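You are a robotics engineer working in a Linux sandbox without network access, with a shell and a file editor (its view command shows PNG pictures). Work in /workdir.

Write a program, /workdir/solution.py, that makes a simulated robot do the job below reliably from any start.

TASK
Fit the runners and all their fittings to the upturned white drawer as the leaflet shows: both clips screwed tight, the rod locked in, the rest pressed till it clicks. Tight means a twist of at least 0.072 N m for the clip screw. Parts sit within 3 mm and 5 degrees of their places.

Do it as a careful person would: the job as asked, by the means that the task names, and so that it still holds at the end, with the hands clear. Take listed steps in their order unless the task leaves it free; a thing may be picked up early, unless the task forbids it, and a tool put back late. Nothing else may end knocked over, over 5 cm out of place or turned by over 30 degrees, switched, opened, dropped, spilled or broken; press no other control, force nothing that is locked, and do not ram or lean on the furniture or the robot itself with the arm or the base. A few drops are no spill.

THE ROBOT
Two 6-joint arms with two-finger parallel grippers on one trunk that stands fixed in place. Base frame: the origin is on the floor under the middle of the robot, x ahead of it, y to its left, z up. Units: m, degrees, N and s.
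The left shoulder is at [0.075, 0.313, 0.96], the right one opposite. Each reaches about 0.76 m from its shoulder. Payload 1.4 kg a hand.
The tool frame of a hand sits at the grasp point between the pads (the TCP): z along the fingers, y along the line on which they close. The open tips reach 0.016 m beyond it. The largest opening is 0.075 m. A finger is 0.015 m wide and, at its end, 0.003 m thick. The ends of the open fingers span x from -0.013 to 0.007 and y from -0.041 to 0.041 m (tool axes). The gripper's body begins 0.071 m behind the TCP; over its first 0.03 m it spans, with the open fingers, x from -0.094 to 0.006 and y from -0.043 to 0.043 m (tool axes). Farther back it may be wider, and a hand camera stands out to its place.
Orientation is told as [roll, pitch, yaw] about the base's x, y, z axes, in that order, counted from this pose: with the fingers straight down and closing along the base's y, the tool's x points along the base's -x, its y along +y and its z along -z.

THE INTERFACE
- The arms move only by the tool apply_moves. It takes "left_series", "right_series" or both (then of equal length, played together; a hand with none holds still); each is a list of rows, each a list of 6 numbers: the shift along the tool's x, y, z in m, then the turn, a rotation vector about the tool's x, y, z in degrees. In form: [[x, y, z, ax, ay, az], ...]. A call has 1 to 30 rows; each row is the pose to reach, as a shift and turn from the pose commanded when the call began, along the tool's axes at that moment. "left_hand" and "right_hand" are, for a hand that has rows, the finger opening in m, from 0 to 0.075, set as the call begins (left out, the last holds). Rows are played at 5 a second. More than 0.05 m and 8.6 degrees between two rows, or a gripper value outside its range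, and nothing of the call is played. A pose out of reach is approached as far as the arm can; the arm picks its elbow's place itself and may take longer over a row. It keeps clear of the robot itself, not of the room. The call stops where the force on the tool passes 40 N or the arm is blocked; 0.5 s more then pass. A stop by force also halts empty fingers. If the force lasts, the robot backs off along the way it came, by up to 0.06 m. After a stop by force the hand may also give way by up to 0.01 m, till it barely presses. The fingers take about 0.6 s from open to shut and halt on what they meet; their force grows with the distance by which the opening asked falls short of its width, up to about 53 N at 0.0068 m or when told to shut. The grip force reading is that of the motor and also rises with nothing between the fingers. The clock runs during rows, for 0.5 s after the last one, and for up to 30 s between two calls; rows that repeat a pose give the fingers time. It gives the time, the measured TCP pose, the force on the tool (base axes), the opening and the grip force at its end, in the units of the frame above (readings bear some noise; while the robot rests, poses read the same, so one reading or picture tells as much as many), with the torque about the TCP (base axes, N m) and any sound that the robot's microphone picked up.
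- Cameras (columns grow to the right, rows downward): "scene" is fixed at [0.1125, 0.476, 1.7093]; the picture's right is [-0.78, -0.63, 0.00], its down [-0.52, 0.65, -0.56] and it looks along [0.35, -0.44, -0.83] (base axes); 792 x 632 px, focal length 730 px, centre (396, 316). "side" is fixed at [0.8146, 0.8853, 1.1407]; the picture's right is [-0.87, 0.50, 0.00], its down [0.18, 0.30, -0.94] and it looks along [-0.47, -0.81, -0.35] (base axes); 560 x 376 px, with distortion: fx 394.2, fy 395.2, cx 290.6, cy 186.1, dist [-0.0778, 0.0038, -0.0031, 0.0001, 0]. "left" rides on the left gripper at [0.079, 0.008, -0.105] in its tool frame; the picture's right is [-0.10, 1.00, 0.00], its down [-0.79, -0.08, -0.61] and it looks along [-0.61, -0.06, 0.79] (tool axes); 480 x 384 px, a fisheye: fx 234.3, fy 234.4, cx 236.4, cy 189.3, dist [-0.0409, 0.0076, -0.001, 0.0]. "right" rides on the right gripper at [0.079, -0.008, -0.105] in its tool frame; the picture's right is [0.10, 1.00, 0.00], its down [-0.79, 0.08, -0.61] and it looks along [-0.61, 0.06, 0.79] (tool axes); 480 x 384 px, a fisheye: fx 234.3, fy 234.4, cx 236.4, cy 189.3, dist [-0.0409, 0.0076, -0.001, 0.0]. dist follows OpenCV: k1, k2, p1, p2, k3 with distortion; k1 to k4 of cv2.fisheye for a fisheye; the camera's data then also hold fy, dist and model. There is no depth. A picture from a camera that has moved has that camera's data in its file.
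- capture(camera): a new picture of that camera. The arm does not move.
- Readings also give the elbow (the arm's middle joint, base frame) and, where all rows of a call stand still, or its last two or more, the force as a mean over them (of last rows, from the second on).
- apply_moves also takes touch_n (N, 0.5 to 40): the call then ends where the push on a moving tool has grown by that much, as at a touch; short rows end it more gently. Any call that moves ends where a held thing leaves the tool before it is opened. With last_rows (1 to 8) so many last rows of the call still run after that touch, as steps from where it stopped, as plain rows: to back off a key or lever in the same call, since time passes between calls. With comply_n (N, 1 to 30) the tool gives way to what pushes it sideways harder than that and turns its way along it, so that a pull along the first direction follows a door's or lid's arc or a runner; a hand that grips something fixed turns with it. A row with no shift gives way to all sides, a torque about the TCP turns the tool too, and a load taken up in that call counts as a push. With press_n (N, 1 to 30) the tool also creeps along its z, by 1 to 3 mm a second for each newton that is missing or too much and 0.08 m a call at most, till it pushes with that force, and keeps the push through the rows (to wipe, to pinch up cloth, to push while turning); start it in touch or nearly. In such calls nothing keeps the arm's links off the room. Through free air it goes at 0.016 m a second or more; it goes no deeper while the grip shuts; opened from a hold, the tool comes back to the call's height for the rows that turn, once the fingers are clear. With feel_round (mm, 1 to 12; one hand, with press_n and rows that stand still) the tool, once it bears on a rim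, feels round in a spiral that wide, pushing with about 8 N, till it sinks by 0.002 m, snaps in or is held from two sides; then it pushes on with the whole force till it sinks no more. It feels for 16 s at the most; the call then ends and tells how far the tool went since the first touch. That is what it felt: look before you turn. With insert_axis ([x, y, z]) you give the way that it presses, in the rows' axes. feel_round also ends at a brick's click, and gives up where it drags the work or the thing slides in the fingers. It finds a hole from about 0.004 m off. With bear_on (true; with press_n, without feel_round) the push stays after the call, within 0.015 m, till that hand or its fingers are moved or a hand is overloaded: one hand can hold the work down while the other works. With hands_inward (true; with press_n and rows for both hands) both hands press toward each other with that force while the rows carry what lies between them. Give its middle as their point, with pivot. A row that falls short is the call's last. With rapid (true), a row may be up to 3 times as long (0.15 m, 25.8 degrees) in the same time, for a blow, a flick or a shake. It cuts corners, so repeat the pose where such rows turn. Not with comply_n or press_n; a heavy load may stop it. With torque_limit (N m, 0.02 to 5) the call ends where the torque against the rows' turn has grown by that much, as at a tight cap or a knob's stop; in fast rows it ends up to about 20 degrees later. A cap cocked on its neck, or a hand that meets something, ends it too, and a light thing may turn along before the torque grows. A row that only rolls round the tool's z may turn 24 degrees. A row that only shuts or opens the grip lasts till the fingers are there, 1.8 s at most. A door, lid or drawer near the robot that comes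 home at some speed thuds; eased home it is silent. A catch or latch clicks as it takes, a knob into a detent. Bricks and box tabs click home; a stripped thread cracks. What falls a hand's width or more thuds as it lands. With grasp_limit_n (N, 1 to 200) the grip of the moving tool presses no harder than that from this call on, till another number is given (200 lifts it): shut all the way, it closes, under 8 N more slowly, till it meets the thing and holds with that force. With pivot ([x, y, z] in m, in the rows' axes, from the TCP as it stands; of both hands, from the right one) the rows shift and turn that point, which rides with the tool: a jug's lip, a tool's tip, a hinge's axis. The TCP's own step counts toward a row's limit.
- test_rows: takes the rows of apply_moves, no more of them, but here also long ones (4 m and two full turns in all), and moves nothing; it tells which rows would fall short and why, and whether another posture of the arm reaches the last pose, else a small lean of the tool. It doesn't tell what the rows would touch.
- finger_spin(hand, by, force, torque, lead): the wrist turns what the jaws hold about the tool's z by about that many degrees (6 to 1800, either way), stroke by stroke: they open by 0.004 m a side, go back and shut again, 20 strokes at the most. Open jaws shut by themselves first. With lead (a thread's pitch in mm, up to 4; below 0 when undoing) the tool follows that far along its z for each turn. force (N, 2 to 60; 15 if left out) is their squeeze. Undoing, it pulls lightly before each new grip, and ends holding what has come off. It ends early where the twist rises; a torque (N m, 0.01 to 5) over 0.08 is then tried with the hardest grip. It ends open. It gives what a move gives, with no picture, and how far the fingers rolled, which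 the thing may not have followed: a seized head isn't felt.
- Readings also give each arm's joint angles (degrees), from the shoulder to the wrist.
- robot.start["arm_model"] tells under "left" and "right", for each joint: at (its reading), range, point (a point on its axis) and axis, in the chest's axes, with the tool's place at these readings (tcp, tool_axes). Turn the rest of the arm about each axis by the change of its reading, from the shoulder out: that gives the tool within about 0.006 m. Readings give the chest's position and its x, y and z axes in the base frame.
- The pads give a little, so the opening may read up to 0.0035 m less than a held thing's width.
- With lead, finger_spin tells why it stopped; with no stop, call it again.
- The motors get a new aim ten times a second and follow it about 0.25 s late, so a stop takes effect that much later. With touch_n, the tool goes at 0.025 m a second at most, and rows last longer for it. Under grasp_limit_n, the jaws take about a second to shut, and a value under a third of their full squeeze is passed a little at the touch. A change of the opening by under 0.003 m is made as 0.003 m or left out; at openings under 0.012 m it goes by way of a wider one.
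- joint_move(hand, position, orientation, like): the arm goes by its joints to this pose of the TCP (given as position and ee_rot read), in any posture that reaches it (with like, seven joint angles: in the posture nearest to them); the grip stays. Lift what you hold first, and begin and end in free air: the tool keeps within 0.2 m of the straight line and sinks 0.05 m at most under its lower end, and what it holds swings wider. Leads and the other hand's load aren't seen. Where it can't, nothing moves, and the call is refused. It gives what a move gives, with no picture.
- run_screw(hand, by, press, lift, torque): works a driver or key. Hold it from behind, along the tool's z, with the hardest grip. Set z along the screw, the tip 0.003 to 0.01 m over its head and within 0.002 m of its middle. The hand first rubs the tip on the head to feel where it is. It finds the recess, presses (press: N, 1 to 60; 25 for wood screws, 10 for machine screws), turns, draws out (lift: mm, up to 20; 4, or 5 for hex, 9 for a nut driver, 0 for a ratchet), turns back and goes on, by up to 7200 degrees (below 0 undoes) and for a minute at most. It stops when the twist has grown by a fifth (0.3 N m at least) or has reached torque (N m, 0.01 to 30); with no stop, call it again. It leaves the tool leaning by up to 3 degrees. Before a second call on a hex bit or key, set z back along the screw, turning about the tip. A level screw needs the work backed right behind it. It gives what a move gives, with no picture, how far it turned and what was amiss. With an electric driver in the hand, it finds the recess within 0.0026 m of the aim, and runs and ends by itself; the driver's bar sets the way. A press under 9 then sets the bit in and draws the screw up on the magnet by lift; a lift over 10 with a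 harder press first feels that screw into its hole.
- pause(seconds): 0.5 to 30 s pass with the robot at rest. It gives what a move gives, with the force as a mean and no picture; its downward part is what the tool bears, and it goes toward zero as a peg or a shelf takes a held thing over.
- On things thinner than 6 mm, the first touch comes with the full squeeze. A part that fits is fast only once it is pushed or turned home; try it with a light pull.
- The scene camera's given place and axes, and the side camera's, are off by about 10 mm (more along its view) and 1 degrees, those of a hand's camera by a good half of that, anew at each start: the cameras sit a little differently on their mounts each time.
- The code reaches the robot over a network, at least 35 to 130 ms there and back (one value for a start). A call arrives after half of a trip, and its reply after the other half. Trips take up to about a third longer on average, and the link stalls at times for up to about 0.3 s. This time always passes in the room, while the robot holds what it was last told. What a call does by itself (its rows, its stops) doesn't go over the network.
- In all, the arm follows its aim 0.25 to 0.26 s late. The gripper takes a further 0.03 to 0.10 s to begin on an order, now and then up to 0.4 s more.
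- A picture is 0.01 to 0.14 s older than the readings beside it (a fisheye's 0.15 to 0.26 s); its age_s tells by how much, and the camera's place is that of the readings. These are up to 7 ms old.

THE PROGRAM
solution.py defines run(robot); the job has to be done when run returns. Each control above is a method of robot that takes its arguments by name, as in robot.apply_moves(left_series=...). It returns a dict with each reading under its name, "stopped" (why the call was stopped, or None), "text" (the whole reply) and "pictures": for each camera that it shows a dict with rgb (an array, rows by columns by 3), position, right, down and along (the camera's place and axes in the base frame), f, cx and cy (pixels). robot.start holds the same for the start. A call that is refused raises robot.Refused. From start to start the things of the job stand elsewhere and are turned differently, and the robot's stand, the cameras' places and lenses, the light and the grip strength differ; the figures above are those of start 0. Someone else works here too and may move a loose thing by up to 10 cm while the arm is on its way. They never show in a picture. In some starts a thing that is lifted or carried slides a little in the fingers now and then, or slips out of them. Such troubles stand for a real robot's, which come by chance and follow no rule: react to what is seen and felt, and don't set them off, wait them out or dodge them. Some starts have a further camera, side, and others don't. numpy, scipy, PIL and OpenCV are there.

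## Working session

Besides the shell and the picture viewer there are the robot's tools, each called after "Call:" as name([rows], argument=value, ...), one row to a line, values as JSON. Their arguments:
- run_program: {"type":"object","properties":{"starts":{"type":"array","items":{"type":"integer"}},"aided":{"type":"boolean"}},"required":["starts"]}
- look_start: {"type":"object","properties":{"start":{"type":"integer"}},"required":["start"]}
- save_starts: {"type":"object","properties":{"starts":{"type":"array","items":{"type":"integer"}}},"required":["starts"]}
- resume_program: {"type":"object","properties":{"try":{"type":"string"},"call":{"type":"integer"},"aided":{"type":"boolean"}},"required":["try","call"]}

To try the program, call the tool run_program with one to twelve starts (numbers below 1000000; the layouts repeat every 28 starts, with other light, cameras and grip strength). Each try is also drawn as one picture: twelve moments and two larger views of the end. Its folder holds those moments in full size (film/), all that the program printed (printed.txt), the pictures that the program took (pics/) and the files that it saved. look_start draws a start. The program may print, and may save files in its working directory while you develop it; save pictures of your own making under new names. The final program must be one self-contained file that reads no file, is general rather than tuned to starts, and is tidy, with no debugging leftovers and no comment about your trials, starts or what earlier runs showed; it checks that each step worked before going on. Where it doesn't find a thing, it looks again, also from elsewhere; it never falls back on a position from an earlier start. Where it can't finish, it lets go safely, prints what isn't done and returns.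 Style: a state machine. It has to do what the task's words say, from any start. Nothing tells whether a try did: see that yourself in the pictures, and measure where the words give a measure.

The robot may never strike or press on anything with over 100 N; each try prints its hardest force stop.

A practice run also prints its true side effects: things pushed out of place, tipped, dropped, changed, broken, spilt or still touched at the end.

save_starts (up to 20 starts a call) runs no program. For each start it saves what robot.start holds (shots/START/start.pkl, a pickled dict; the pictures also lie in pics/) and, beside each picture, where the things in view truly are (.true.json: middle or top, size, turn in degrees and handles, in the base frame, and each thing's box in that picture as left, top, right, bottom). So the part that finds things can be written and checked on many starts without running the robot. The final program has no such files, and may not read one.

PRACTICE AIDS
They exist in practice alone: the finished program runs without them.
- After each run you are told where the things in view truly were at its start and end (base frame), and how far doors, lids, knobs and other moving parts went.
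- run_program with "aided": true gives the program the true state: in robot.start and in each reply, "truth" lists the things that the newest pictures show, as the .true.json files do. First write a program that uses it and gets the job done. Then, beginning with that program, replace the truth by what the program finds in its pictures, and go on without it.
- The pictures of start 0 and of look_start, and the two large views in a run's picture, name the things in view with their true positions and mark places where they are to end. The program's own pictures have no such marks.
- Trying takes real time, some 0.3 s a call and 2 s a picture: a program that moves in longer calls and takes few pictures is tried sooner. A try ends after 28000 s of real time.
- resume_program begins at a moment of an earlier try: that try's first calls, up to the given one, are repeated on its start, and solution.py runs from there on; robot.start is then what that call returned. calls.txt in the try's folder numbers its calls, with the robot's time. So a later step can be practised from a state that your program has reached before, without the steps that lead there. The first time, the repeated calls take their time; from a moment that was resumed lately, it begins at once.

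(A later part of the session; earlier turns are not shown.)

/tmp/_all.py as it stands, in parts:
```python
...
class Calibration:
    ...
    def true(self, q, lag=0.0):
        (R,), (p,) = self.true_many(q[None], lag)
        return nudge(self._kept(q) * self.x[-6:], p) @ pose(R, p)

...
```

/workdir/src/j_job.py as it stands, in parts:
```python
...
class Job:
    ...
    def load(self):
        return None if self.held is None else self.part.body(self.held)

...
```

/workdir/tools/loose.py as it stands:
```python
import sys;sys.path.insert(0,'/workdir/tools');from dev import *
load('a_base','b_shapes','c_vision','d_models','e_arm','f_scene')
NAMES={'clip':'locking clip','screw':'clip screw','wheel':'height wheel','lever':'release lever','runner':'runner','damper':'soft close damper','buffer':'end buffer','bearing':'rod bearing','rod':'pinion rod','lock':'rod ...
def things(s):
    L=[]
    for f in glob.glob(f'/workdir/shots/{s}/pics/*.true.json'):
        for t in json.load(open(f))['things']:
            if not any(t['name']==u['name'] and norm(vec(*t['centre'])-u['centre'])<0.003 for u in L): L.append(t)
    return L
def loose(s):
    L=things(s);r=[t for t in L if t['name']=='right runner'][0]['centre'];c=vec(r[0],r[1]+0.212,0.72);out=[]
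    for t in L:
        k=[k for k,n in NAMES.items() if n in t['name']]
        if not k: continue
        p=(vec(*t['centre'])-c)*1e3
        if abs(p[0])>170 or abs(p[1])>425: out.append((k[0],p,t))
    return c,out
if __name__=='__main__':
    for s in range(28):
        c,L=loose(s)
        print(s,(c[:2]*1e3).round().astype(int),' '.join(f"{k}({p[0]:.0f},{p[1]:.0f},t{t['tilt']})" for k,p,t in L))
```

```bash
cd /workdir && cat tools/ed.py; cat tools/t_far2.py; python tools/loose.py 2>&1 | head -40; grep -h "out of reach" runs/027_start*/log.txt | head -3; grep -h "out of reach" runs/027_start*/calls.txt | head -3; ls runs/029*; sed -n 1,12p runs/029_start*/calls.txt | cut -c1-300
```

```text
def edit(f,*pairs):
    s=open('/workdir/src/'+f).read()
    for a,b in pairs:
        if isinstance(a,tuple):
            i=s.index(a[0]);j=s.index(a[1],i) if a[1] else len(s);s=s[:i]+b+s[j:]
        else:
            assert s.count(a)==1,(f,a,s.count(a));s=s.replace(a,b)
    open('/workdir/src/'+f,'w').write(s)
"""strain of the best take for edge parts after a drag.  usage: t_far2.py half far|near"""
import sys;sys.path.insert(0,'/workdir/tools');from t_far import *
far=sys.argv[2]=='far';OTHER={'left':'right','right':'left'}
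for s in range(int(sys.argv[1]),28,2):
    c,L=LL[s];board=pose(None,c)
    for k,q,t in L:
        h='left' if q[1]>0 else 'right';arm=FakeArm(h,board)
        D=norm((arm.calibration.base[:3,3]+shoulder(h)-q*MM)[:2])
        if not (D>0.653 or k=="damper" and D>0.64 if far else D<0.235 and abs(q[1])<430): continue
        for p in scene.parts: p.state,p.T='slot',p.slot
        p=scene.part(k,h);out=[]
        for d in ((-45,-75,-110) if far else (0,25,45)):
          o=[]
          for yaw in (0,50,90,140):
            lay_out(p,q,t['tilt'],yaw);M=nudge(np.r_[0,0,0,0,0,-d/825*p.side],vec(0,-0.43*p.side,0));p.T=inv(M)@p.T
            sp=Space(ground_heights(inv(M)),scene.landmarks(p)+scene.surroundings(p)[1:]);ks=[]
            for hh in [h]+[OTHER[h]]*int(abs(q[1])<160):
                pl=Plan(FakeArm(hh,board@M),p,sp);pl.onward=np.zeros(len(pl.grips));pl.stages,pl.values=[],[]
                ks+=[pl._gripping([]),pl._snatching([])]
            k2=min(filter(None,ks),key=lambda k:k.strain,default=None)
            o.append('-' if k2 is None else f"{'S'*k2.rough}{'o'*(k2.plan.arm.hand!=h)}{max(k2.strain,0):.0f}{att(k2.tool)[4:].replace(" cz","")[:8]}")
          out.append(' '.join(o))
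        print(s,k,q[:2].round().astype(int),f"t{t['tilt']} D{D*1e3:.0f}",' | '.join(out),flush=True)
0 [503  55] lever(197,185,t90) buffer(188,348,t91) bearing(198,95,t90) buffer(193,-338,t91)
1 [503 -65] lever(189,196,t90) wheel(50,446,t90) buffer(-187,274,t91) lever(184,-308,t90) buffer(187,-152,t91)
2 [453 -15] lever(-23,452,t90) buffer(-107,447,t91) bearing(76,451,t90) lock(198,344,t0) wheel(8,-453,t90) buffer(186,-95,t91)
3 [ 503 -115] clip(181,160,t36) wheel(-67,439,t38) buffer(189,337,t91) bearing(67,442,t113) buffer(-89,-445,t180) damper(189,-389,t90)
4 [ 353 -115] buffer(65,444,t91) bearing(191,232,t90) buffer(-146,-445,t145)
5 [453  35] wheel(216,375,t180) buffer(-79,444,t91) damper(192,298,t90) wheel(-184,-367,t42) buffer(187,-383,t91)
6 [503 -15] buffer(-136,441,t91) bearing(-190,409,t90) wheel(188,-174,t0) buffer(207,-308,t91)
7 [553 -65] wheel(-185,402,t38) bearing(195,182,t90) buffer(-186,-264,t91)
8 [553 -15] wheel(-50,442,t38) buffer(26,444,t50) lock(192,259,t25) wheel(-185,-362,t38) buffer(-129,-443,t91)
9 [353  35] lever(197,256,t167) wheel(-165,440,t38) buffer(185,290,t91) wheel(-75,-438,t60) buffer(-53,-447,t91)
10 [453 -65] lock(43,444,t8) wheel(-188,-144,t90) buffer(-65,-445,t91)
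11 [453  85] wheel(204,358,t180) buffer(-190,201,t91) bearing(-106,442,t113) lock(183,211,t51) buffer(192,-377,t180)
12 [ 503 -115] wheel(-183,246,t48) buffer(-184,435,t91) lock(189,276,t43) wheel(-145,-443,t0) buffer(-187,-362,t91)
13 [503 -65] damper(189,73,t90) bearing(-13,442,t113) lock(195,333,t0) lever(-78,-446,t90)
14 [353  85] screw(-185,330,t82) lever(189,285,t90) wheel(-183,383,t53) buffer(-47,461,t91) buffer(186,-278,t91)
15 [353 -15] wheel(-75,446,t90) runner(208,367,t90) buffer(21,-442,t91)
16 [ 403 -115] wheel(-143,443,t90) buffer(32,457,t91) wheel(216,-275,t180) buffer(-193,-359,t91)
17 [ 453 -115] buffer(-165,446,t180) lever(189,-281,t167) wheel(199,-181,t90) buffer(-187,-360,t91)
18 [503  35] wheel(-158,472,t180) buffer(189,389,t91) damper(191,306,t90) lever(196,-367,t90) wheel(10,-439,t46)
19 [453  85] buffer(-25,443,t91) bearing(-66,450,t90) lock(190,363,t0) buffer(24,-443,t91)
20 [353 -15] clip(181,-305,t34) screw(39,486,t82) lever(-39,448,t90) buffer(61,448,t91) bearing(193,192,t90)
21 [553 -65] wheel(-157,438,t59) buffer(186,193,t91) bearing(-19,449,t90) lever(-137,-440,t90) wheel(-184,-385,t90)
22 [403 -65] wheel(35,445,t90) buffer(-187,322,t91) bearing(194,66,t90) wheel(-185,-267,t38) buffer(-187,-307,t91)
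23 [503  35] lever(192,327,t90) buffer(-30,444,t91) wheel(185,-243,t38) buffer(-188,-115,t91)
24 [503  35] buffer(-75,458,t91) bearing(61,455,t90) lever(-191,-352,t90) buffer(-187,-386,t145) damper(193,-243,t90)
25 [453  35] buffer(-78,441,t91) bearing(86,452,t90) wheel(-184,-332,t44)
26 [503  35] wheel(-89,438,t47) buffer(193,312,t91) bearing(45,449,t90) wheel(-183,-371,t48) buffer(206,-279,t91)
27 [403  35] bearing(-163,445,t90) lever(-16,-441,t90) wheel(190,-220,t90) buffer(-190,-257,t91)
   #793 t=1918 apply_moves {'right hand out of reach, approached as far as the arm can': 'row 1 (row 1: joint 4 at its end (1 is at the shoulder); short by 0.007 m and 1.0 degrees)'}
   #1028 t=2508 apply_moves {'left hand out of reach, approached as far as the arm can': 'row 3 (row 3: joint 4 at its end (1 is at the shoulder); short by 0.008 m and 1.0 degrees)'}
   #1116 t=2711 apply_moves {'right hand out of reach, approached as far as the arm can': 'row 19 (row 19: joint 4 at its end (1 is at the shoulder); short by 0.004 m and 1.0 degrees)'}
runs/029_start0:
calls.txt
film
film.png
log.txt
pics
printed.txt
solution.py
views.pk

runs/029_start26:
calls.txt
film
film.png
log.txt
pics
printed.txt
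solution.py
views.pk
1 4.8 s apply_moves
2 5.0 s capture
3 9.1 s apply_moves
4 9.2 s capture
5 11.7 s apply_moves
6 11.8 s capture
7 16.4 s apply_moves
8 16.5 s capture
9 20.8 s apply_moves
10 22.9 s apply_moves
11 24.5 s apply_moves
12 24.6 s capture
```

```bash
cd /workdir && cat src/x_drag.py; cat tools/t_far.py | head -30; python - <<'E'
import pickle,json,glob
f=glob.glob('shots/0/pics/*scene*.true.json')+glob.glob('shots/0/*scene*.true.json')
print(f)
d=json.load(open(f[0]))
for t in (d if isinstance(d,list) else d['things'] if 'things' in d else d.values()): print(str(t)[:200])
E
tail -20 runs/029_start0/log.txt | cut -c1-200
```

```text
def run(robot):
    global SPY,BOARD
    SPY=robot=Spy(robot);BOARD=true_board(robot)[:3,3]
    scene=Scene();board=find_board(robot.start['pictures'],scene)
    job=Job(robot,scene,board);arm=job.arm
    arm.glide([solve('left', raised(forward('left', arm.rest), -0.09))]);job.look()
    for p in (vec(-0.06,0.38,0.03),vec(0,0.3,0.03)): job.look_at(p,0.2)
    R={0:turn(EY,-40)@turn(EZ,180)@DOWN,1:turn(EY,-25)@DOWN,2:turn(EY,-35)@turn(EZ,180)@DOWN}[START%3]
    R=R if solve('left',pose(R,(0.45,0.35,0.75)))[5]**2<4 else turn(EY,-25)@DOWN
    P=vec(-0.06,0.395,0.029);T=pose(R,P-R@GRIP_POINT)
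    note(att(T),np.degrees(arm.joints_for(T)))
    hs=job.hover(T,0.034,0.025);job.look();job.reach(T,[raised(T,h) for h in hs])
    arm.hold(4,0.0,grasp_limit_n=200);note('shut',arm.width)
    def tr():
        robot.capture(camera='scene');return [(t['name'][:9],(t['centre']-BOARD)*1e3,t['yaw']) for t in robot.truth if 'runner' in t['name'] or 'drawer' in t['name'] or 'board' in t['name']]
    note(tr());sign=1 if START%3==2 else -1
    for f in (10,15,20,25,30,30):
        r=robot.apply_moves(left_series=[[0]*6]*20,press_n=f,insert_axis=[float(v) for v in sign*arm.read[0,:3]],bear_on=True);arm.take(r)
        note(f,arm.miss(T)*1e3,arm.force,tr())
        if r['stopped'] or abs(arm.miss(T)[0])>0.03: break
    robot.apply_moves(left_series=[[0]*6]*10,press_n=1,insert_axis=[float(v) for v in sign*arm.read[0,:3]]);return
    arm.play([arm.aim(arm.q)]*2);arm.hold(3,0.034);job.rise(0.03);note(tr());job.go(arm.rest,WIDEST)
"""Plans takes for the loose parts of all layouts, with random yaws.  usage: t_far.py half [kinds]"""
import sys;sys.path.insert(0,'/workdir/tools');from t_plan import *
LL=pickle.load(open('/workdir/v/loose.pkl','rb'));scene=Scene();ground=ground_heights(np.eye(4))
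def lay_out(p,q,tilt,yaw):
    p.state='lost';sp=Space(ground,scene.landmarks()+scene.surroundings()[1:])
    down=min([r for r in p.rests if r[1]>8],key=lambda r:abs(between(r[0],-EZ)-tilt)-0.01*r[1])[0]
    R=turn(EZ,yaw if p.kind.name!='runner' else 90)@facing(down);T=pose(R,q*MM*vec(1,1,0)-R@p.shape.centre*vec(1,1,0)-EZ*(R[2]@p.hull.T).min())
    out=EX*np.sign(q[0]) if abs(q[1])<432 else EY*np.sign(q[1]);T=shifted(T,-out*0.015*(abs(q[0])<199 and abs(q[1])<452))
    for i in range(60):
        P=apply(T,p.shape.points)
        if (P[:,2]-sp.height(P,0)).min()>-0.001: break
        T=shifted(T,out*MM)
    p.T,p.state=T,'loose';return sp
def cases(half,far=True):
    for s in range(half,28,2):
        c,L=LL[s];board=pose(None,c)
        for k,q,t in L:
            h='left' if q[1]>0 else 'right'
            if (c[0]+q[0]*MM>0.675)!=far: continue
            done=True
            for kk,hh in ORDER:
                p=scene.part(kk,hh);done&=(kk,hh)!=(k,h);p.state,p.T=('home',p.seat) if done else ('slot',p.slot)
            yield s,FakeArm(h,board),scene.part(k,h),q,t
if __name__=='__main__':
  for s,arm,p,q,t in cases(int(sys.argv[1]),len(sys.argv)<3):
    out=[];t0=time.time()
    for yaw in (0,50,90,140,200,290):
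        sp=lay_out(p,q,t['tilt'],yaw);k=Plan(arm,p,sp).take()
        out.append('-' if k is None else f"{'S'*k.rough}{k.cost:.0f}"+(f"/{abs(k.tool[2,1]):.1f}" if abs(k.tool[2,1])>0.05 else ''))
    D=norm((arm.calibration.base[:3,3]+shoulder(arm.hand)-q*MM)[:2]);print(s,p.name,q[:2].round(),f"t{t['tilt']} D{D*1e3:.0f}",*out,f'{(time.time()-t0)/6:.1f}s',flush=True)
['shots/0/pics/000_scene.true.json']
{'name': 'left locking clip', 'centre': [0.388, 0.34, 0.741], 'size': [0.052, 0.052, 0.018], 'yaw': -90.0, 'tilt': 0, 'foot_top_z': [0.732, 0.75], 'box': [271, 536, 320, 592]}
{'name': 'right locking clip', 'centre': [0.388, -0.23, 0.741], 'size': [0.052, 0.052, 0.018], 'yaw': -90.0, 'tilt': 0, 'foot_top_z': [0.732, 0.75], 'box': [516, 270, 560, 305]}
{'name': 'pinion rod', 'centre': [0.503, 0.451, 0.756], 'size': [0.248, 0.02, 0.02], 'yaw': 0.0, 'tilt': 9, 'foot_top_z': [0.744, 0.767], 'box': [107, 513, 193, 590]}
{'name': 'clip screw', 'centre': [0.368, 0.4, 0.739], 'size': [0.009, 0.009, 0.022], 'yaw': -90.0, 'tilt': 0, 'foot_top_z': [0.728, 0.75]}
{'name': 'release lever', 'centre': [0.7, 0.24, 0.727], 'size': [0.014, 0.042, 0.025], 'yaw': -86.0, 'tilt': 90, 'foot_top_z': [0.72, 0.734], 'box': [179, 377, 207, 394]}
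{'name': 'height wheel', 'centre': [0.423, 0.4, 0.739], 'size': [0.022, 0.022, 0.017], 'yaw': -90.0, 'tilt': 0, 'foot_top_z': [0.731, 0.748], 'box': [238, 576, 257, 590]}
{'name': 'left runner', 'centre': [0.503, 0.267, 0.754], 'size': [0.026, 0.234, 0.044], 'yaw': -90.0, 'tilt': 0, 'foot_top_z': [0.732, 0.776], 'box': [208, 413, 345, 532]}
{'name': 'end buffer', 'centre': [0.691, 0.403, 0.728], 'size': [0.016, 0.016, 0.021], 'yaw': 44.0, 'tilt': 91, 'foot_top_z': [0.717, 0.739], 'box': [107, 461, 120, 477]}
{'name': 'soft close damper', 'centre': [0.568, 0.33, 0.743], 'size': [0.016, 0.073, 0.022], 'yaw': -90.0, 'tilt': 0, 'foot_top_z': [0.732, 0.754], 'box': [187, 457, 230, 497]}
{'name': 'white rod bearing', 'centre': [0.701, 0.15, 0.731], 'size': [0.022, 0.028, 0.028], 'yaw': -22.0, 'tilt': 90, 'foot_top_z': [0.72, 0.742], 'box': [226, 336, 249, 360]}
{'name': 'rod lock', 'centre': [0.608, 0.385, 0.74], 'size': [0.022, 0.028, 0.014], 'yaw': -90.0, 'tilt': 0, 'foot_top_z': [0.733, 0.747], 'box': [147, 478, 173, 503]}
{'name': 'clip screw', 'centre': [0.368, -0.29, 0.739], 'size': [0.009, 0.009, 0.022], 'yaw': -90.0, 'tilt': 0, 'foot_top_z': [0.728, 0.75], 'box': [565, 269, 571, 277]}
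{'name': 'release lever', 'centre': [0.472, -0.23, 0.743], 'size': [0.014, 0.042, 0.025], 'yaw': -90.0, 'tilt': 0, 'foot_top_z': [0.731, 0.756], 'box': [483, 253, 508, 275]}
{'name': 'height wheel', 'centre': [0.423, -0.29, 0.739], 'size': [0.022, 0.022, 0.017], 'yaw': -90.0, 'tilt': 0, 'foot_top_z': [0.731, 0.748], 'box': [532, 251, 546, 264]}
{'name': 'right runner', 'centre': [0.503, -0.157, 0.754], 'size': [0.026, 0.234, 0.044], 'yaw': -90.0, 'tilt': 0, 'foot_top_z': [0.732, 0.776], 'box': [395, 239, 520, 326]}
{'name': 'end buffer', 'centre': [0.696, -0.283, 0.728], 'size': [0.016, 0.016, 0.021], 'yaw': -33.0, 'tilt': 91, 'foot_top_z': [0.72, 0.736], 'box': [404, 189, 416, 198]}
    5   view 1 #2 0.59 [-14.3 13.9 2.6 1.3 -4.4 4.7]
    5 go 1 0
    9   view 2 #4 0.58 [-5.6 -7.2 -2.0 0.1 -1.7 -0.2]
    9 go 1 0
   12   view 3 #6 0.62 [-1.9 -0.8 -0.4 0.1 0.5 0.1]
   12 lean25c cz0.0 [21.7 37.9 109.6 13.1 8.7 24.5]
   12 go 4 0
   16   view 4 #8 0.66 [0.9 -1.3 -0.4 0.1 -0.2 -0.1]
   23 reach 1 [-0.1 -0.3 -0.8] [0.1 1.0 2.2 0.1 -0.2 0.6]
   24 shut 0.02
   24 ((left runn [0.0 212.0 34.0] -90) (right run [0.0 -212.0 34.0] -90))
   29 10 [-2.6 1.5 0.0] [11.2 2.2 -2.0] ((left runn [0.0 212.0 34.0] -90) (right run [0.0 -212.0 34.0] -90))
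   34 15 [-51.2 -4.4 0.7] [14.1 -0.7 -6.7] ((left runn [-38.0 210.0 34.0] -87) (right run [-13.0 -214.0 34.0] -87))
```

```bash
cd /workdir && ls runs | grep 027 && python tools/brief.py runs/027_start15 runs/027_start14 runs/027_start19 runs/027_start4 | cut -c1-220
```

```text
027_start0
027_start14
027_start15
027_start19
027_start22
027_start25
027_start3
027_start4
# runs/027_start15
  101 +41  left clip:  Stg.pc
  142 +45  right clip:  Stg.pc
  187 +630 right screw:  Stg.!_ Lt ? Ltg_ Ltg_ Lt ? Ltg_ Ltg_ Ltg_ LR ? LRg_ Lt ? Ltg_ LRg_ LRg_ Ltg_ LR#
  817 +248 left screw:  Stg.c =s16xT
 1065 +34  left lever:  Stg.Pc
 1099 +70  left wheel:  Ltg.6Pc
 1169 +58  right lever:  Stg...Pc
 1227 +58  right wheel:  Stg.4pPc
 1285 +41  right runner:  Stg.pPc
 1326 +369 left runner:  LRg_ LR ? LR ? LR ? LRg_ LR ? LRg_ LR ? LRg_ LR ? LRg_ LR ? LRg_ LR#
 1695 +266 right damper:  Ltg.14_ Ltg_ Ltg_ Ltg..pPc
 1961 +131 right buffer:  LRg_ Ltg.9pPc
 2092 +78  right bearing:  Stg.p4c =tgppPc
 2170 +59  rod:  Stg..pc
 2229 +66  right lock:  Stg...Pc
 2295 +453 left lock:  Stg.14!! Ltg.7p4.11p4_
# runs/027_start14
  105 +54  left clip:  Stg...pc
  159 +49  right clip:  Stg.pc
  208 +227 right screw:  Stg.c =s14xT
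  435 +1244left screw:  ? LN ?! ?! ? ? ? ?#
 1679 +336 left lever:  Lt ? Lktg~...pc ? Ltg_ Ltg_ Ltg.5Pc
 2015 +245 left wheel:  LR ? Lktg~...pc ? Ltg_ Ltg.pPc
 2260 +46  right lever:  Stg.Pc
 2306 +35  right wheel:  Stg.Pc
 2341 +45  right runner:  Stg.pPc
 2386 +57  left runner:  Stg.pPc
 2443 +49  left damper:  Stg...pPc
 2492 +77  left buffer:  Ltg...Pc =tgPc
 2569 +48  right damper:  Stg.Pc
 2617 +149 right buffer:  St ? Ltg_ Ltg.7pP
# runs/027_start19
  104 +42  left clip:  Stg.pc
  146 +45  right clip:  Stg.pc
  191 +287 right screw:  Stg..c =sssxTs12xT
  478 +303 left screw:  St! Stg.c =sssxTs12xT
  781 +37  left lever:  Stg.Pc
  818 +43  left wheel:  Stg..Pc
  861 +46  right lever:  Stg.Pc
  907 +38  right wheel:  Stg.Pc
  945 +55  right runner:  Stg...pPc
 1000 +62  left runner:  St! Stg.pPc
 1062 +33  left damper:  Stg.Pc
 1095 +103 left buffer:  Ltg_ Ltg.Pc
 1198 +57  right damper:  Stg...Pc
 1255 +832 right buffer:  Lt ? Lt0 ? Ltg_ Lt ? Ltg_ Ltg.4p!! Lt ? LN ? LR! LR ?! ?#
 2087 +125 right bearing:  Ltg_ Ltg.5pPc
 2212 +259 left bearing:  Lt! Ltg_ Lt ? Lt ? Ltg_ Ltg.5pPc
 2471 +293 rod:  Stg..p..pc ? =tgpu...pc ? =tgpu..p
# runs/027_start4
   74 +46  left clip:  Stg.pc
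  120 +48  right clip:  Stg.pc
  168 +1734right screw:  Stg.4c =s8xTsss ? ?! ? ? ? ?#
 1902 +1003left screw:  Stg.28_ Lt ? Ltg_ Ltg_ LRg_ Lt ? Ltg_ Ltg.28_ Ltg.28_
```

```bash
cd /workdir && cat src/c_vision.py
```

```text
# ---------------------------------------------------------------- pictures and edge fitting

class View:
    """A picture with its lens and the camera's pose T; own holds the bodies that ride with the camera."""

    def __init__(self, picture):
        self.rgb = np.asarray(picture['rgb'], np.float32)
        self.height, self.width = self.rgb.shape[:2]
        self.focal = vec(picture['f'], picture.get('fy', picture['f']))
        self.middle = vec(picture['cx'], picture['cy'])
        self.model = picture.get('model', 'pinhole')
        self.dist = np.asarray(picture.get('dist', np.zeros(5)), float)
        axes = np.array([picture[k] for k in ('right', 'down', 'along')], float).T
        self.T = pose(Rotation.from_matrix(axes).as_matrix(), picture['position'])
        self.own, self.others, self.colours = [], [], None
        self.gain = np.ones(3, np.float32)
        self._slopes = {}

    def slopes(self, sigma):
        if sigma not in self._slopes:
            soft = cv2.GaussianBlur(self.rgb, (0, 0), sigma)
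            self._slopes[sigma] = [cv2.Scharr(soft, -1, dx, 1 - dx, scale=1 / 32) for dx in (1, 0)]
        return self._slopes[sigma]

    def _bent(self, a):
        k, a2 = self.dist, a * a
        return a * (1 + a2 * (k[0] + a2 * (k[1] + a2 * (k[2] + a2 * k[3]))))

    def _distort(self, u):
        k1, k2, p1, p2, k3 = self.dist
        x, y = u[:, 0], u[:, 1]
        r2 = np.minimum(x * x + y * y, 2.0)
        s = 1 + r2 * (k1 + r2 * (k2 + r2 * k3))
        return np.c_[x * s + 2 * p1 * x * y + p2 * (r2 + 2 * x * x), y * s + p1 * (r2 + 2 * y * y) + 2 * p2 * x * y]

    def project(self, points):
        c = (np.atleast_2d(points) - self.T[:3, 3]) @ self.T[:3, :3]
        if self.model == 'fisheye':
            r = np.maximum(np.hypot(c[:, 0], c[:, 1]), 1e-9)
            u = c[:, :2] * (self._bent(np.minimum(np.arctan2(r, c[:, 2]), 1.8)) / r)[:, None]
        else:
            u = self._distort(c[:, :2] / np.maximum(c[:, 2:], 1e-4))
        return u * self.focal + self.middle

    def rays(self, pixels):
        u = (np.atleast_2d(pixels) - self.middle) / self.focal
        if self.model == 'fisheye':
            r = np.maximum(np.hypot(u[:, 0], u[:, 1]), 1e-9)
            a = r.copy()
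            for _ in range(6):
                a += r - self._bent(a)
            c = np.c_[u * (np.sin(a) / r)[:, None], np.cos(a)]
        else:
            v = u.copy()
            for _ in range(6):
                v += u - self._distort(v)
            c = np.c_[v, np.ones(len(v))]
            c /= np.linalg.norm(c, axis=1, keepdims=True)
        return c @ self.T[:3, :3].T

    def inside(self, pixels, margin=3):
        x, y = pixels[:, 0], pixels[:, 1]
        ok = (x > margin) & (y > margin) & (x < self.width - 1 - margin) & (y < self.height - 1 - margin)
        if self.model == 'fisheye':
            ok &= np.hypot(x - self.middle[0], y - self.middle[1]) < 1.05 * self.focal[0] - margin
        return ok

    def riders(self):
        return [b.moved(self.T) for b in self.own] + self.others

    def sample(self, image, pixels, how=cv2.INTER_LINEAR):
        p = np.asarray(pixels, np.float32)
        return cv2.remap(image, p[..., 0], p[..., 1], how, borderMode=cv2.BORDER_REPLICATE)


def shade(paint, normal):
    """The colour that a face of this paint and facing is expected to show."""
    return COLOURS[paint] * (0.68 + 0.32 * normal[:, 2:3]).astype(np.float32)


class Edges:
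    """The edge points of the moving bodies that a view should show, with the colours on both sides."""

    def __init__(self, view, moving, fixed, most=900):
        eye = view.T[:3, 3]
        points, tangents, ids = [], [], []
        for b, body in enumerate(moving):
            s, R = body.shape, body.T[:3, :3]
            to_eye = (eye - body.T[:3, 3]) @ R - s.points
            f1, f2 = (to_eye * s.n1).sum(1) > 0, (to_eye * s.n2).sum(1) > 0
            keep = np.flatnonzero((f1 != f2) | (f1 & s.crease))
            points.append(apply(body.T, s.points[keep]))
            tangents.append(s.tangents[keep] @ R.T)
            ids.append(np.c_[np.full(len(keep), b), s.owner[keep], keep])
        P, tangent, ids = np.vstack(points), np.vstack(tangents), np.vstack(ids)
        px, dist = view.project(P), np.linalg.norm(P - eye, axis=1)
        along = view.project(P + 1e-4 * tangent) - px
        length = np.linalg.norm(along, axis=1)
        keep = np.flatnonzero(view.inside(px) & (length > 0.2e-4 * view.focal[0] / dist))
        cell = np.c_[px[keep] // 2, np.arctan2(along[keep, 1], along[keep, 0]) % math.pi // 0.8, dist[keep] // 0.004]
        keep = keep[np.unique(cell @ [1, 1e3, 1e6, 1e7], return_index=True)[1]]
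        if len(keep) > 2 * most:
            keep = np.random.default_rng(0).choice(keep, 2 * most, replace=False)
        P, tangent, ids, px, dist = P[keep], tangent[keep], ids[keep], px[keep], dist[keep]
        normal = np.c_[-along[keep, 1], along[keep, 0]] / length[keep, None]
        offsets = vec(-0.35, 0.35, -2.2, 2.2)
        rays = view.rays((px[None] + offsets[:, None, None] * normal[None]).reshape(-1, 2))
        met = cast(eye, rays, list(moving) + list(fixed))
        depth, which, part, paint = (m.reshape(4, -1) for m in met[:4])
        facing = met[4].reshape(4, -1, 3)
        slack = 0.0003 + 2.0 * dist / view.focal[0]
        mine = (which[:2] == ids[:, 0]) & (part[:2] == ids[:, 1]) & (np.abs(depth[:2] - dist) < slack)
        seen = mine.any(0) & (depth[:2] > dist - slack).all(0)
        dull = (paint == PAINT['hand']) | (paint == PAINT['black'])
        alike = lambda i, j: (paint[i] == paint[j]) & ((facing[i] * facing[j]).sum(1) > 0.8) | dull[i] & dull[j]
        keep = np.flatnonzero(seen & ~alike(2, 3) & ~(alike(0, 1) & (alike(0, 2) | alike(1, 3))))
        self.view, self.P, self.tangent, self.ids = view, P[keep], tangent[keep], ids[keep]
        self.paints = paint[2:, keep]
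        self.colours = [shade(paint[i, keep], facing[i, keep]) * view.gain for i in (2, 3)]
        step = self.colours[1] - self.colours[0]
        size = np.linalg.norm(step, axis=1)
        self.signed = (size > 0.22 * np.linalg.norm(self.colours[0] + self.colours[1], axis=1) / 2) \
            & ((self.paints > 0).all(0) | (self.paints == PAINT['hand']).any(0))
        self.step = np.where(self.signed[:, None], step / np.maximum(size, 1e-6)[:, None], 0.577).astype(np.float32)
        self.crease = self.paints[0] == self.paints[1]
        self.clean = ((paint[0] == paint[2]) & (paint[1] == paint[3]))[keep]
        self.weight = np.where(self.clean, 1.0, 0.3) * np.where(self.crease, 0.5, 1.0)

    def __len__(self):
        return len(self.P)

    def place(self, M):
        P = apply(M, self.P)
        px = self.view.project(P)
        along = self.view.project(P + 1e-4 * self.tangent @ M[:3, :3].T) - px
        along /= np.maximum(np.linalg.norm(along, axis=1, keepdims=True), 1e-9)
        return P, px, np.c_[-along[:, 1], along[:, 0]]

    def response(self, pixels, normal, sigma):
        """How strongly the picture shows each expected edge at these pixels (points by places)."""
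        gx, gy = (self.view.sample(g, pixels) for g in self.view.slopes(sigma))
        n = normal.astype(np.float32)[:, None, None, :]
        across, along = gx * n[..., 0] + gy * n[..., 1], gy * n[..., 0] - gx * n[..., 1]
        size = np.sqrt((across * across).sum(2))
        signed = (across * self.step[:, None]).sum(2)
        value = np.where(self.signed[:, None], size * np.clip(2.5 * signed / (size + 1e-6) + 0.25, 0, 1), size)
        return value, np.maximum(value - np.sqrt((along * along).sum(2)), 0)

    def search(self, M, reach):
        """The nearest convincing edge across each point: its pixel, normal and weight."""
        _, px, normal = self.place(M)
        s = np.arange(-math.ceil(reach) - 1, math.ceil(reach) + 1.1, 0.5)
        value, pure = self.response(px[:, None] + s[None, :, None] * normal[:, None], normal, 0.7)
        mid = value[:, 2:-2]
        peak = (mid >= value[:, 1:-3]) & (mid > value[:, 3:-1])
        merit = pure[:, 2:-2] ** 2 / (pure[:, 2:-2] ** 2 + (4.0 * self.view.gain.mean()) ** 2)
        rank = peak * merit * (1 + 0.02 * np.minimum(mid, 25)) * np.exp(-0.5 * (s[2:-2] / (0.7 * reach)) ** 2)
        best, i = rank.argmax(1), np.arange(len(px))
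        a, b, c = value[i, best], value[i, best + 2], value[i, best + 4]
        offset = s[best + 2] + np.clip(0.5 * (a - c) / np.minimum(a - 2 * b + c, -1e-6), -0.5, 0.5)
        found = px + offset[:, None] * normal
        return found, normal, merit[i, best] * peak[i, best] * self.view.inside(found, 2)

    def linear(self, M, found, normal, centre):
        """Misses in pixels, and their change with a shift and a turn about centre."""
        P = apply(M, self.P)
        px = self.view.project(P)
        G = np.stack([((self.view.project(P + 1e-5 * e) - px) * normal).sum(1) for e in np.eye(3)], 1) / 1e-5
        return ((found - px) * normal).sum(1), np.hstack([G, np.cross(P - centre, G)])


def nudge(x, centre):
    R = exp3(x[3:])
    return pose(R, centre + x[:3] - R @ centre)


def offset_of(M, centre):
    return np.r_[apply(M, centre) - centre, log3(M[:3, :3])]


def stiffness(shift, degrees, R=np.eye(3)):
    """A prior's information matrix from its spreads along and about the axes of R."""
    spread = np.r_[np.broadcast_to(shift, 3), np.radians(np.broadcast_to(degrees, 3))]
    B = np.kron(np.eye(2), R)
    return B @ np.diag(spread ** -2.0) @ B.T


class Fit:
    """The rigid motion M that lays the moving bodies' edges on those of the pictures."""

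    def __init__(self, views, moving, fixed, centre, prior, start=None, reaches=(6, 4, 2.5, 1.5), most=900):
        M = np.eye(4) if start is None else start
        self.M, self.score, self.count, self.covariance = M, 0.0, 0, np.linalg.inv(prior)
        sets, basis = [], None
        for reach in reaches:
            if basis is None or self._drift(sets, M @ inv(basis)) > 1.0:
                now, basis = [b.moved(M) for b in moving], M
                sets = [e for e in (Edges(v, now, fixed + v.riders(), most) for v in views) if len(e) > 3]
            if not sets:
                return
            found = [e.search(M @ inv(basis), reach) for e in sets]
            for width in (0.5 * reach, 0.3 * reach, 0.25 * reach):
                H, g = prior.copy(), -prior @ offset_of(M, centre)
                pivot, misses = apply(M, centre), []
                for e, (px, normal, merit) in zip(sets, found):
                    miss, J = e.linear(M @ inv(basis), px, normal, pivot)
                    w = merit * e.weight / (1 + (miss / max(width, 0.5)) ** 2) ** 2
                    w = w / (0.35 ** 2 * (2 + len(e) / 40))
                    H += J.T @ (J * w[:, None])
                    g += J.T @ (w * miss)
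                    misses.append(miss)
                M = nudge(np.linalg.solve(H, g), pivot) @ M
        self.M, self.sets, self.covariance = M, sets, np.linalg.inv(H)
        self.agree = [f[2] * np.exp(-0.5 * (miss / 0.7) ** 2) for f, miss in zip(found, misses)]
        self.count = sum(len(e) for e in sets)
        self.score = float(sum(a @ e.weight for a, e in zip(self.agree, sets)) / sum(e.weight.sum() for e in sets))

    @staticmethod
    def _drift(sets, M):
        return max(np.abs(e.view.project(apply(M, e.P)) - e.view.project(e.P)).max() for e in sets)


def best_swings(view, moving, fixed, reach, rolls=(0,), keep=1):
    """Turns of the bodies about the camera that best lay their edges on the picture's, found by trying."""
    edges = Edges(view, moving, fixed + view.riders(), 250)
    if len(edges) < 8:
        return [np.eye(4)]
    s = np.arange(-reach, reach + 0.1, 2.0) / view.focal[0]
    grid = np.array([[a, b, math.radians(r)] for r in rolls for a in s for b in s])
    _, px, normal = edges.place(np.eye(4))
    eye, axes = view.T[:3, 3], view.T[:3, :3]
    flow = np.stack([(edges.place(nudge(np.r_[0, 0, 0, 0.01 * axes[:, k]], eye))[1] - px) / 0.01 for k in range(3)], 1)
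    pure = edges.response(px[:, None] + grid @ flow, normal, 1.4)[1]
    total = edges.weight @ (pure ** 2 / (pure ** 2 + (4.0 * view.gain.mean()) ** 2))
    swings = []
    for _ in range(keep):
        best = grid[total.argmax()]
        swings.append(nudge(np.r_[0, 0, 0, axes @ best], eye))
        total[np.abs(grid - best)[:, :2].max(1) < 5 / view.focal[0]] = -1
    return swings


def best_moves(view, moving, centre, prior):
    """Some motions of the bodies that lay their edges on the picture's, found by trying ever nearer to the best ones."""
    edges, rng = Edges(view, moving, [], 120), np.random.default_rng(0)
    _, px, normal = edges.place(np.eye(4))
    flow = np.stack([(edges.place(nudge(1e-3 * e, centre))[1] - px) / 1e-3 for e in np.eye(6)], 1)
    best = np.zeros((1, 6))
    for size, sigma in ((1.0, 4), (0.3, 2.5), (0.15, 1.6)):
        tried = np.repeat(best, 4000 // len(best), 0) + size * rng.multivariate_normal(np.zeros(6), np.linalg.inv(prior), 4000)
        pure = edges.response(px[:, None] + tried @ flow, normal, sigma)[1]
        best = tried[np.argsort(-edges.weight @ (pure ** 2 / (pure ** 2 + (12 / sigma) ** 2)))[:40]]
    return [nudge(x, centre) for x in best[:9:4]]
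```

```bash
cd /workdir && cat src/i_find.py
```

```text
# ---------------------------------------------------------------- finding parts

WOOD, NEUTRAL, RED, ORANGE, BLUE = range(5)
WOODEN = ('table', 'board', 'block', 'walnut', 'pit')
FAMILY = np.array([WOOD if name in WOODEN else {'red': RED, 'orange': ORANGE, 'blue': BLUE}.get(name, NEUTRAL) for name in PAINTS])
TINTS = {'board': (0, 0, 0), 'table': (-0.2, -0.26, -0.26), 'white': (0.17, 0.3, 0.54)}
LIGHTNESS = {'black': -1.05, 'steel': -0.2, 'grey': -0.25, 'ivory': 0.1}


def main_paint(part):
    return part.shape.solids[0].paint


def colours_of(view, scene, bodies):
    """Each pixel's colour family and lightness, judged against the wood and the drawer in the same picture."""
    if view.colours is None:
        logs = np.log(cv2.GaussianBlur(view.rgb, (0, 0), 0.7) + 3)
        y, x = np.mgrid[4:view.height:8, 4:view.width:8].reshape(2, -1)
        rays = view.rays(np.c_[x, y])
        depth, _, _, paint, _ = cast(view.T[:3, 3], rays, bodies)
        paint[~view.inside(np.c_[x, y]) | ~scene.in_range(view.T[:3, 3] + rays * np.minimum(depth, 9)[:, None])] = 0
        known = [logs[y, x][paint == PAINT[name]] - tint for name, tint in TINTS.items()]
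        known = np.vstack(known) if sum(map(len, known)) > 10 else np.log(COLOURS[[PAINT['board']]])
        logs -= np.median(known - known[:, 1:2], 0) + np.median(known[:, 1])
        red, blue = logs[..., 0] - logs[..., 1], logs[..., 2] - logs[..., 1]
        cool, light = blue - red, logs[..., 1]
        rules = [(red > 0.26) & (blue < -0.55 * red) & (cool < np.interp(light, (-1.8, -0.8), (-1.3, -0.55))), (red > 0.5), cool > 0.75,
                 cool > np.interp(light, (-1.9, -1.5, -1.15, -0.5), (-0.25, -0.12, 0.02, 0.16))]
        view.colours = np.select(rules, [ORANGE, RED, BLUE, NEUTRAL], WOOD).astype(np.uint8), light
    return view.colours


class Patch:
    """The pixels of a view round a place: what is known to lie there, and where something else shows."""

    def __init__(self, view, scene, part=None, centre=None, radius=None):
        bodies = scene.landmarks(part) + scene.surroundings(part) + view.riders()
        family, light = colours_of(view, scene, bodies)
        self.view, self.eye = view, view.T[:3, 3]
        low, high = vec(0, 0), vec(view.width, view.height)
        if centre is not None:
            middle, reach = view.project(centre)[0], 1.15 * view.focal[0] * radius / max(norm(centre - self.eye), 0.05) + 3
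            low, high = np.clip(middle - reach, low, high - 4), np.clip(middle + reach, low + 4, high)
        window = np.s_[int(low[1]):int(high[1]), int(low[0]):int(high[0])]
        y, x = np.mgrid[window]
        self.size, self.pixels = x.shape, np.c_[x.ravel(), y.ravel()].astype(float)
        self.rays = view.rays(self.pixels)
        self.depth, _, _, paint, normal = cast(self.eye, self.rays, bodies)
        self.behind = self.eye + self.rays * np.minimum(self.depth, 9)[:, None]
        fair = view.inside(self.pixels) & scene.in_range(self.behind) & self._shrunk(self.depth > 0.095, 4)
        wood = self._shrunk(fair & (FAMILY[paint] == WOOD) & (paint > 0))
        white = self._shrunk(fair & (paint == PAINT['white']) & (normal[:, 2] > 0.9))
        self.rgb, self.light, shows = view.rgb[window], light[window].ravel(), family[window].ravel()
        dark = self.light < (np.median(self.light[white]) if white.any() else 0) - 0.45
        self.plain = wood | white
        self.shows = np.where(wood | white & ((shows != NEUTRAL) | dark), shows, WOOD)
        self.shows[white & (shows == WOOD) & dark] = NEUTRAL
        self.family = shows

    def _shrunk(self, mask, by=2):
        return cv2.erode(mask.reshape(self.size).astype(np.uint8), disk(by)).ravel() > 0

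    def blobs(self, family):
        """The connected areas of one colour family, as lists of pixel numbers."""
        mask = cv2.morphologyEx((self.shows == family).reshape(self.size).astype(np.uint8), cv2.MORPH_OPEN, disk(0.9))
        count, labels = cv2.connectedComponents(cv2.dilate(mask, disk(1.4)))
        labels = (labels * mask).ravel()
        at = np.flatnonzero(labels)
        return [at[labels[at] == k] for k in range(1, count)]

    def filled(self, mask):
        """The mask with those pixels of its blurred rim that are more like its inside than like what lies round it."""
        def mean(where):
            weight = where.reshape(self.size).astype(np.float32)
            share = cv2.GaussianBlur(weight, (0, 0), 2.0)[..., None] + 1e-6
            return cv2.GaussianBlur(self.rgb * weight[..., None], (0, 0), 2.0) / share

        rim = ~self._shrunk(~mask, 2)
        inside, outside = (((self.rgb - mean(where)) ** 2).sum(2).ravel() for where in (mask, ~rim))
        return mask | rim & self.plain & (inside < outside)

    def drawn(self, body):
        """The pixels in which the body would show, and the colour family of each."""
        depth, _, _, paint, _ = cast(self.eye, self.rays, [body])
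        return depth < self.depth + 0.001, FAMILY[paint]

    def cover(self, body):
        """How many of the body's pixels lie before a plain background, and how many of those have its colours."""
        drawn, family = self.drawn(body)
        drawn &= self.plain
        return vec(drawn.sum(), (self.shows == family)[drawn].sum())


class Spot:
    """A place where a picture shows something that isn't accounted for."""

    def __init__(self, patch, pixels, family):
        behind = patch.behind[pixels]
        ray = unit(patch.rays[pixels].mean(0))
        self.ground = float(np.percentile(behind[:, 2], 30))
        far = (self.ground + 0.007 - patch.eye[2]) / min(ray[2], -0.05)
        self.place, self.family, self.far = patch.eye + far * ray, family, far
        self.area = len(pixels) * (far / patch.view.focal[0]) ** 2
        self.light = float(np.median(patch.light[pixels]))
        self.girth = math.sqrt(np.linalg.eigvalsh(np.cov(patch.pixels[pixels].T))[0] + 0.1) * 4 * far / patch.view.focal[0]

    def unlike(self, part):
        """How badly the spot's size and shade suit the part."""
        paint = main_paint(part)
        if FAMILY[paint] != self.family:
            return math.inf
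        size = math.log(self.area / (0.22 * ConvexHull(part.hull).area))
        shade = self.light - LIGHTNESS.get(list(PAINTS)[paint], self.light)
        return (size / (1.1 if size < 0 else 0.5)) ** 2 + (shade / 0.55) ** 2 + self.far / 0.25


def spots_in(view, scene, part=None):
    patch = Patch(view, scene, part)
    spots = [Spot(patch, pixels, family) for family in (NEUTRAL, RED, ORANGE, BLUE) for pixels in patch.blobs(family) if len(pixels) > 14]
    return [s for s in spots if s.area > 25 * MM * MM and s.girth > 0.0045 and s.far < 0.42]


def even_turns(step):
    """Downward directions spread evenly over the sphere."""
    n = int(41253 / step ** 2)
    z, a = 1 - (2 * np.arange(n) + 1) / n, np.arange(n) * math.pi * (3 - math.sqrt(5))
    return np.c_[np.sqrt(1 - z * z) * np.cos(a), np.sqrt(1 - z * z) * np.sin(a), z]


def orientations(part):
    """Orientations to try for a loose part, each with the number of its rest, or -1 if it leans."""
    if part.axis is None:
        downs = even_turns(13)
    else:
        downs = np.array([turn(EY, a) @ part.axis for a in range(0, 181, 6)])
    yaws = lambda step: np.array([turn(EZ, a) for a in range(0, 360, step)])
    flat = np.vstack([yaws(4) @ facing(down) for down, _ in part.rests])
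    others = np.vstack([yaws(12) @ facing(down) for down in downs])
    return np.vstack([flat, others]), np.r_[np.repeat(np.arange(len(part.rests)), 90), np.full(len(others), -1)]


class Sighting:
    """The pose of a part near a place, from its outline and edges in some views."""

    def __init__(self, part, views, scene, space, place):
        self.part, self.views, self.space = part, views, space
        self.fixed = scene.landmarks(part) + scene.surroundings(part)
        self.patches = [Patch(v, scene, part, place, 1.5 * part.shape.radius + 0.012) for v in views]
        self.masks = [self._mask(patch, place) for patch in self.patches]
        self.score, self.lead, self.T = 0.0, 0.0, None
        if max(mask.sum() for mask in self.masks) < 20:
            return
        self.ranked = sorted((self.polished(*guess) for guess in self._guesses()), key=lambda found: -found[0])
        self.score, self.T = self.ranked[0][:2]
        self.lead = self.score - max([s for s, T, *_ in self.ranked if part.apart(T, self.T) > 0.004], default=0.0)

    def _mask(self, patch, place):
        mask, way = np.zeros(len(patch.pixels), bool), unit(place - patch.eye)
        blobs = patch.blobs(FAMILY[main_paint(self.part)])
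        misses = [np.linalg.norm(patch.rays[b] - way, axis=1).min() * norm(place - patch.eye) for b in blobs]
        near = [(len(b) / (1 + (miss / 0.006) ** 2), i) for i, (b, miss) in enumerate(zip(blobs, misses)) if miss < 0.02]
        if near:
            first = blobs[max(near)[1]]
            for b in blobs:
                spread = np.linalg.norm(patch.rays[b] - patch.rays[first].mean(0), axis=1).max() * norm(place - patch.eye)
                mask[b] = b is first or (spread < self.part.shape.radius and len(b) > 8)
            mask = patch.filled(mask)
            patch.shows[mask] = FAMILY[main_paint(self.part)]
        return mask

    def _tangents(self):
        """Planes through the cameras that touch the outline, and whether the part surely ends there."""
        normals, offsets, sure, grounds = [], [], [], []
        for patch, mask in zip(self.patches, self.masks):
            if mask.sum() < 20:
                continue
            px, ground = patch.pixels[mask], np.percentile(patch.behind[mask, 2], 20)
            hidden = (~patch.plain | (patch.behind[:, 2] > ground + 0.003)) & ~mask
            hidden = cv2.dilate(hidden.reshape(patch.size).astype(np.uint8), disk(2)).ravel()[mask] > 0
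            grounds.append(ground)
            for a in np.arange(16) * math.pi / 8:
                u = vec(math.cos(a), math.sin(a))
                i = (px @ u).argmax()
                edge = px[i] + 0.5 * u
                rays = patch.view.rays(np.array([edge, edge + vec(-u[1], u[0])]))
                normals.append(unit(np.cross(rays[1], rays[0])))
                offsets.append(normals[-1] @ patch.eye)
                sure.append(not hidden[i])
        return np.array(normals), np.array(offsets), np.array(sure), min(grounds)

    def _guesses(self):
        part, family = self.part, FAMILY[main_paint(self.part)]
        N, D, sure, ground = self._tangents()
        V = np.vstack([s.V for s in part.shape.solids if FAMILY[s.paint] == family])
        V = V[ConvexHull(V).vertices].astype(np.float32)
        R, rests = orientations(part)
        reach = np.vstack([((N @ some).astype(np.float32) @ V.T).max(2) for some in np.array_split(R, 1 + len(R) // 500)])
        A, b = np.vstack([N, EZ]), np.c_[D - reach, ground - (R[:, 2] @ part.hull.T).min(1)]
        weight = np.r_[np.where(sure, 1, 0.02), 6.0]
        p = b * weight @ A @ np.linalg.inv(A.T @ (A * weight[:, None]))
        miss = (p @ A.T - b) / MM
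        miss[:, :-1] = np.where(sure, miss[:, :-1], np.minimum(miss[:, :-1], 0))
        cost = np.log1p((miss / 0.8) ** 2).mean(1)
        corners = part.hull[::1 + len(part.hull) // 24] @ R.transpose(0, 2, 1) + p[:, None]
        cost += 0.5 * (corners[..., 2] < self.space.height(corners) - 0.003).mean(1)
        guesses = []
        for wanted, more in [(rests == k, 1) for k, rest in enumerate(part.rests) if rest[1] > 9] + [(rests >= 0, 4), (rests < 0, 6)]:
            count = len(guesses) + more
            for i in np.flatnonzero(wanted)[np.argsort(cost[wanted])][:400]:
                T = pose(R[i], p[i])
                if len(guesses) < count and all(angle(part.nearest(T, G)[:3, :3].T @ G[:3, :3]) > 22 for G, _ in guesses):
                    guesses.append((T, part.rests[rests[i]][1] if rests[i] >= 0 else 0))
        return guesses

    def polished(self, T, steadiness):
        """A guess moved on to the pictures' edges, with its score; steadiness is the tilt that its rest survives, if it has one."""
        part, flat = self.part, steadiness > 0
        prior = stiffness((0.0015, 0.0015, 0.0004), (1.5, 1.5, 8)) if flat else stiffness((0.0015, 0.0015, 0.001), 8)
        body = part.body(T)
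        fit = Fit(self.views, [body], self.fixed, body.centre(), prior, None, (4, 2.5, 1.5), 150)
        T = fit.M @ T
        both = either = 0
        for patch, mask in zip(self.patches, self.masks):
            drawn, family = patch.drawn(part.body(T))
            drawn &= patch.plain
            both += (drawn & (patch.shows == family)).sum()
            either += (drawn | mask).sum()
        overlap = both / max(either, 1)
        corners = apply(T, part.hull)
        lowest = (corners[:, 2] - self.space.height(corners)).min()
        leans = self.space.height(corners, 2).max() > corners[:, 2].min() + 0.005
        unlikely = np.interp(steadiness, (5, 15), (0.06, 0)) if flat else 0.045 if leans else 0.1
        return 0.6 * overlap + 0.4 * fit.score - unlikely - 0.02 * min(max(abs(lowest) / MM - 1.5, 0), 2), T, overlap, fit.score, flat
```

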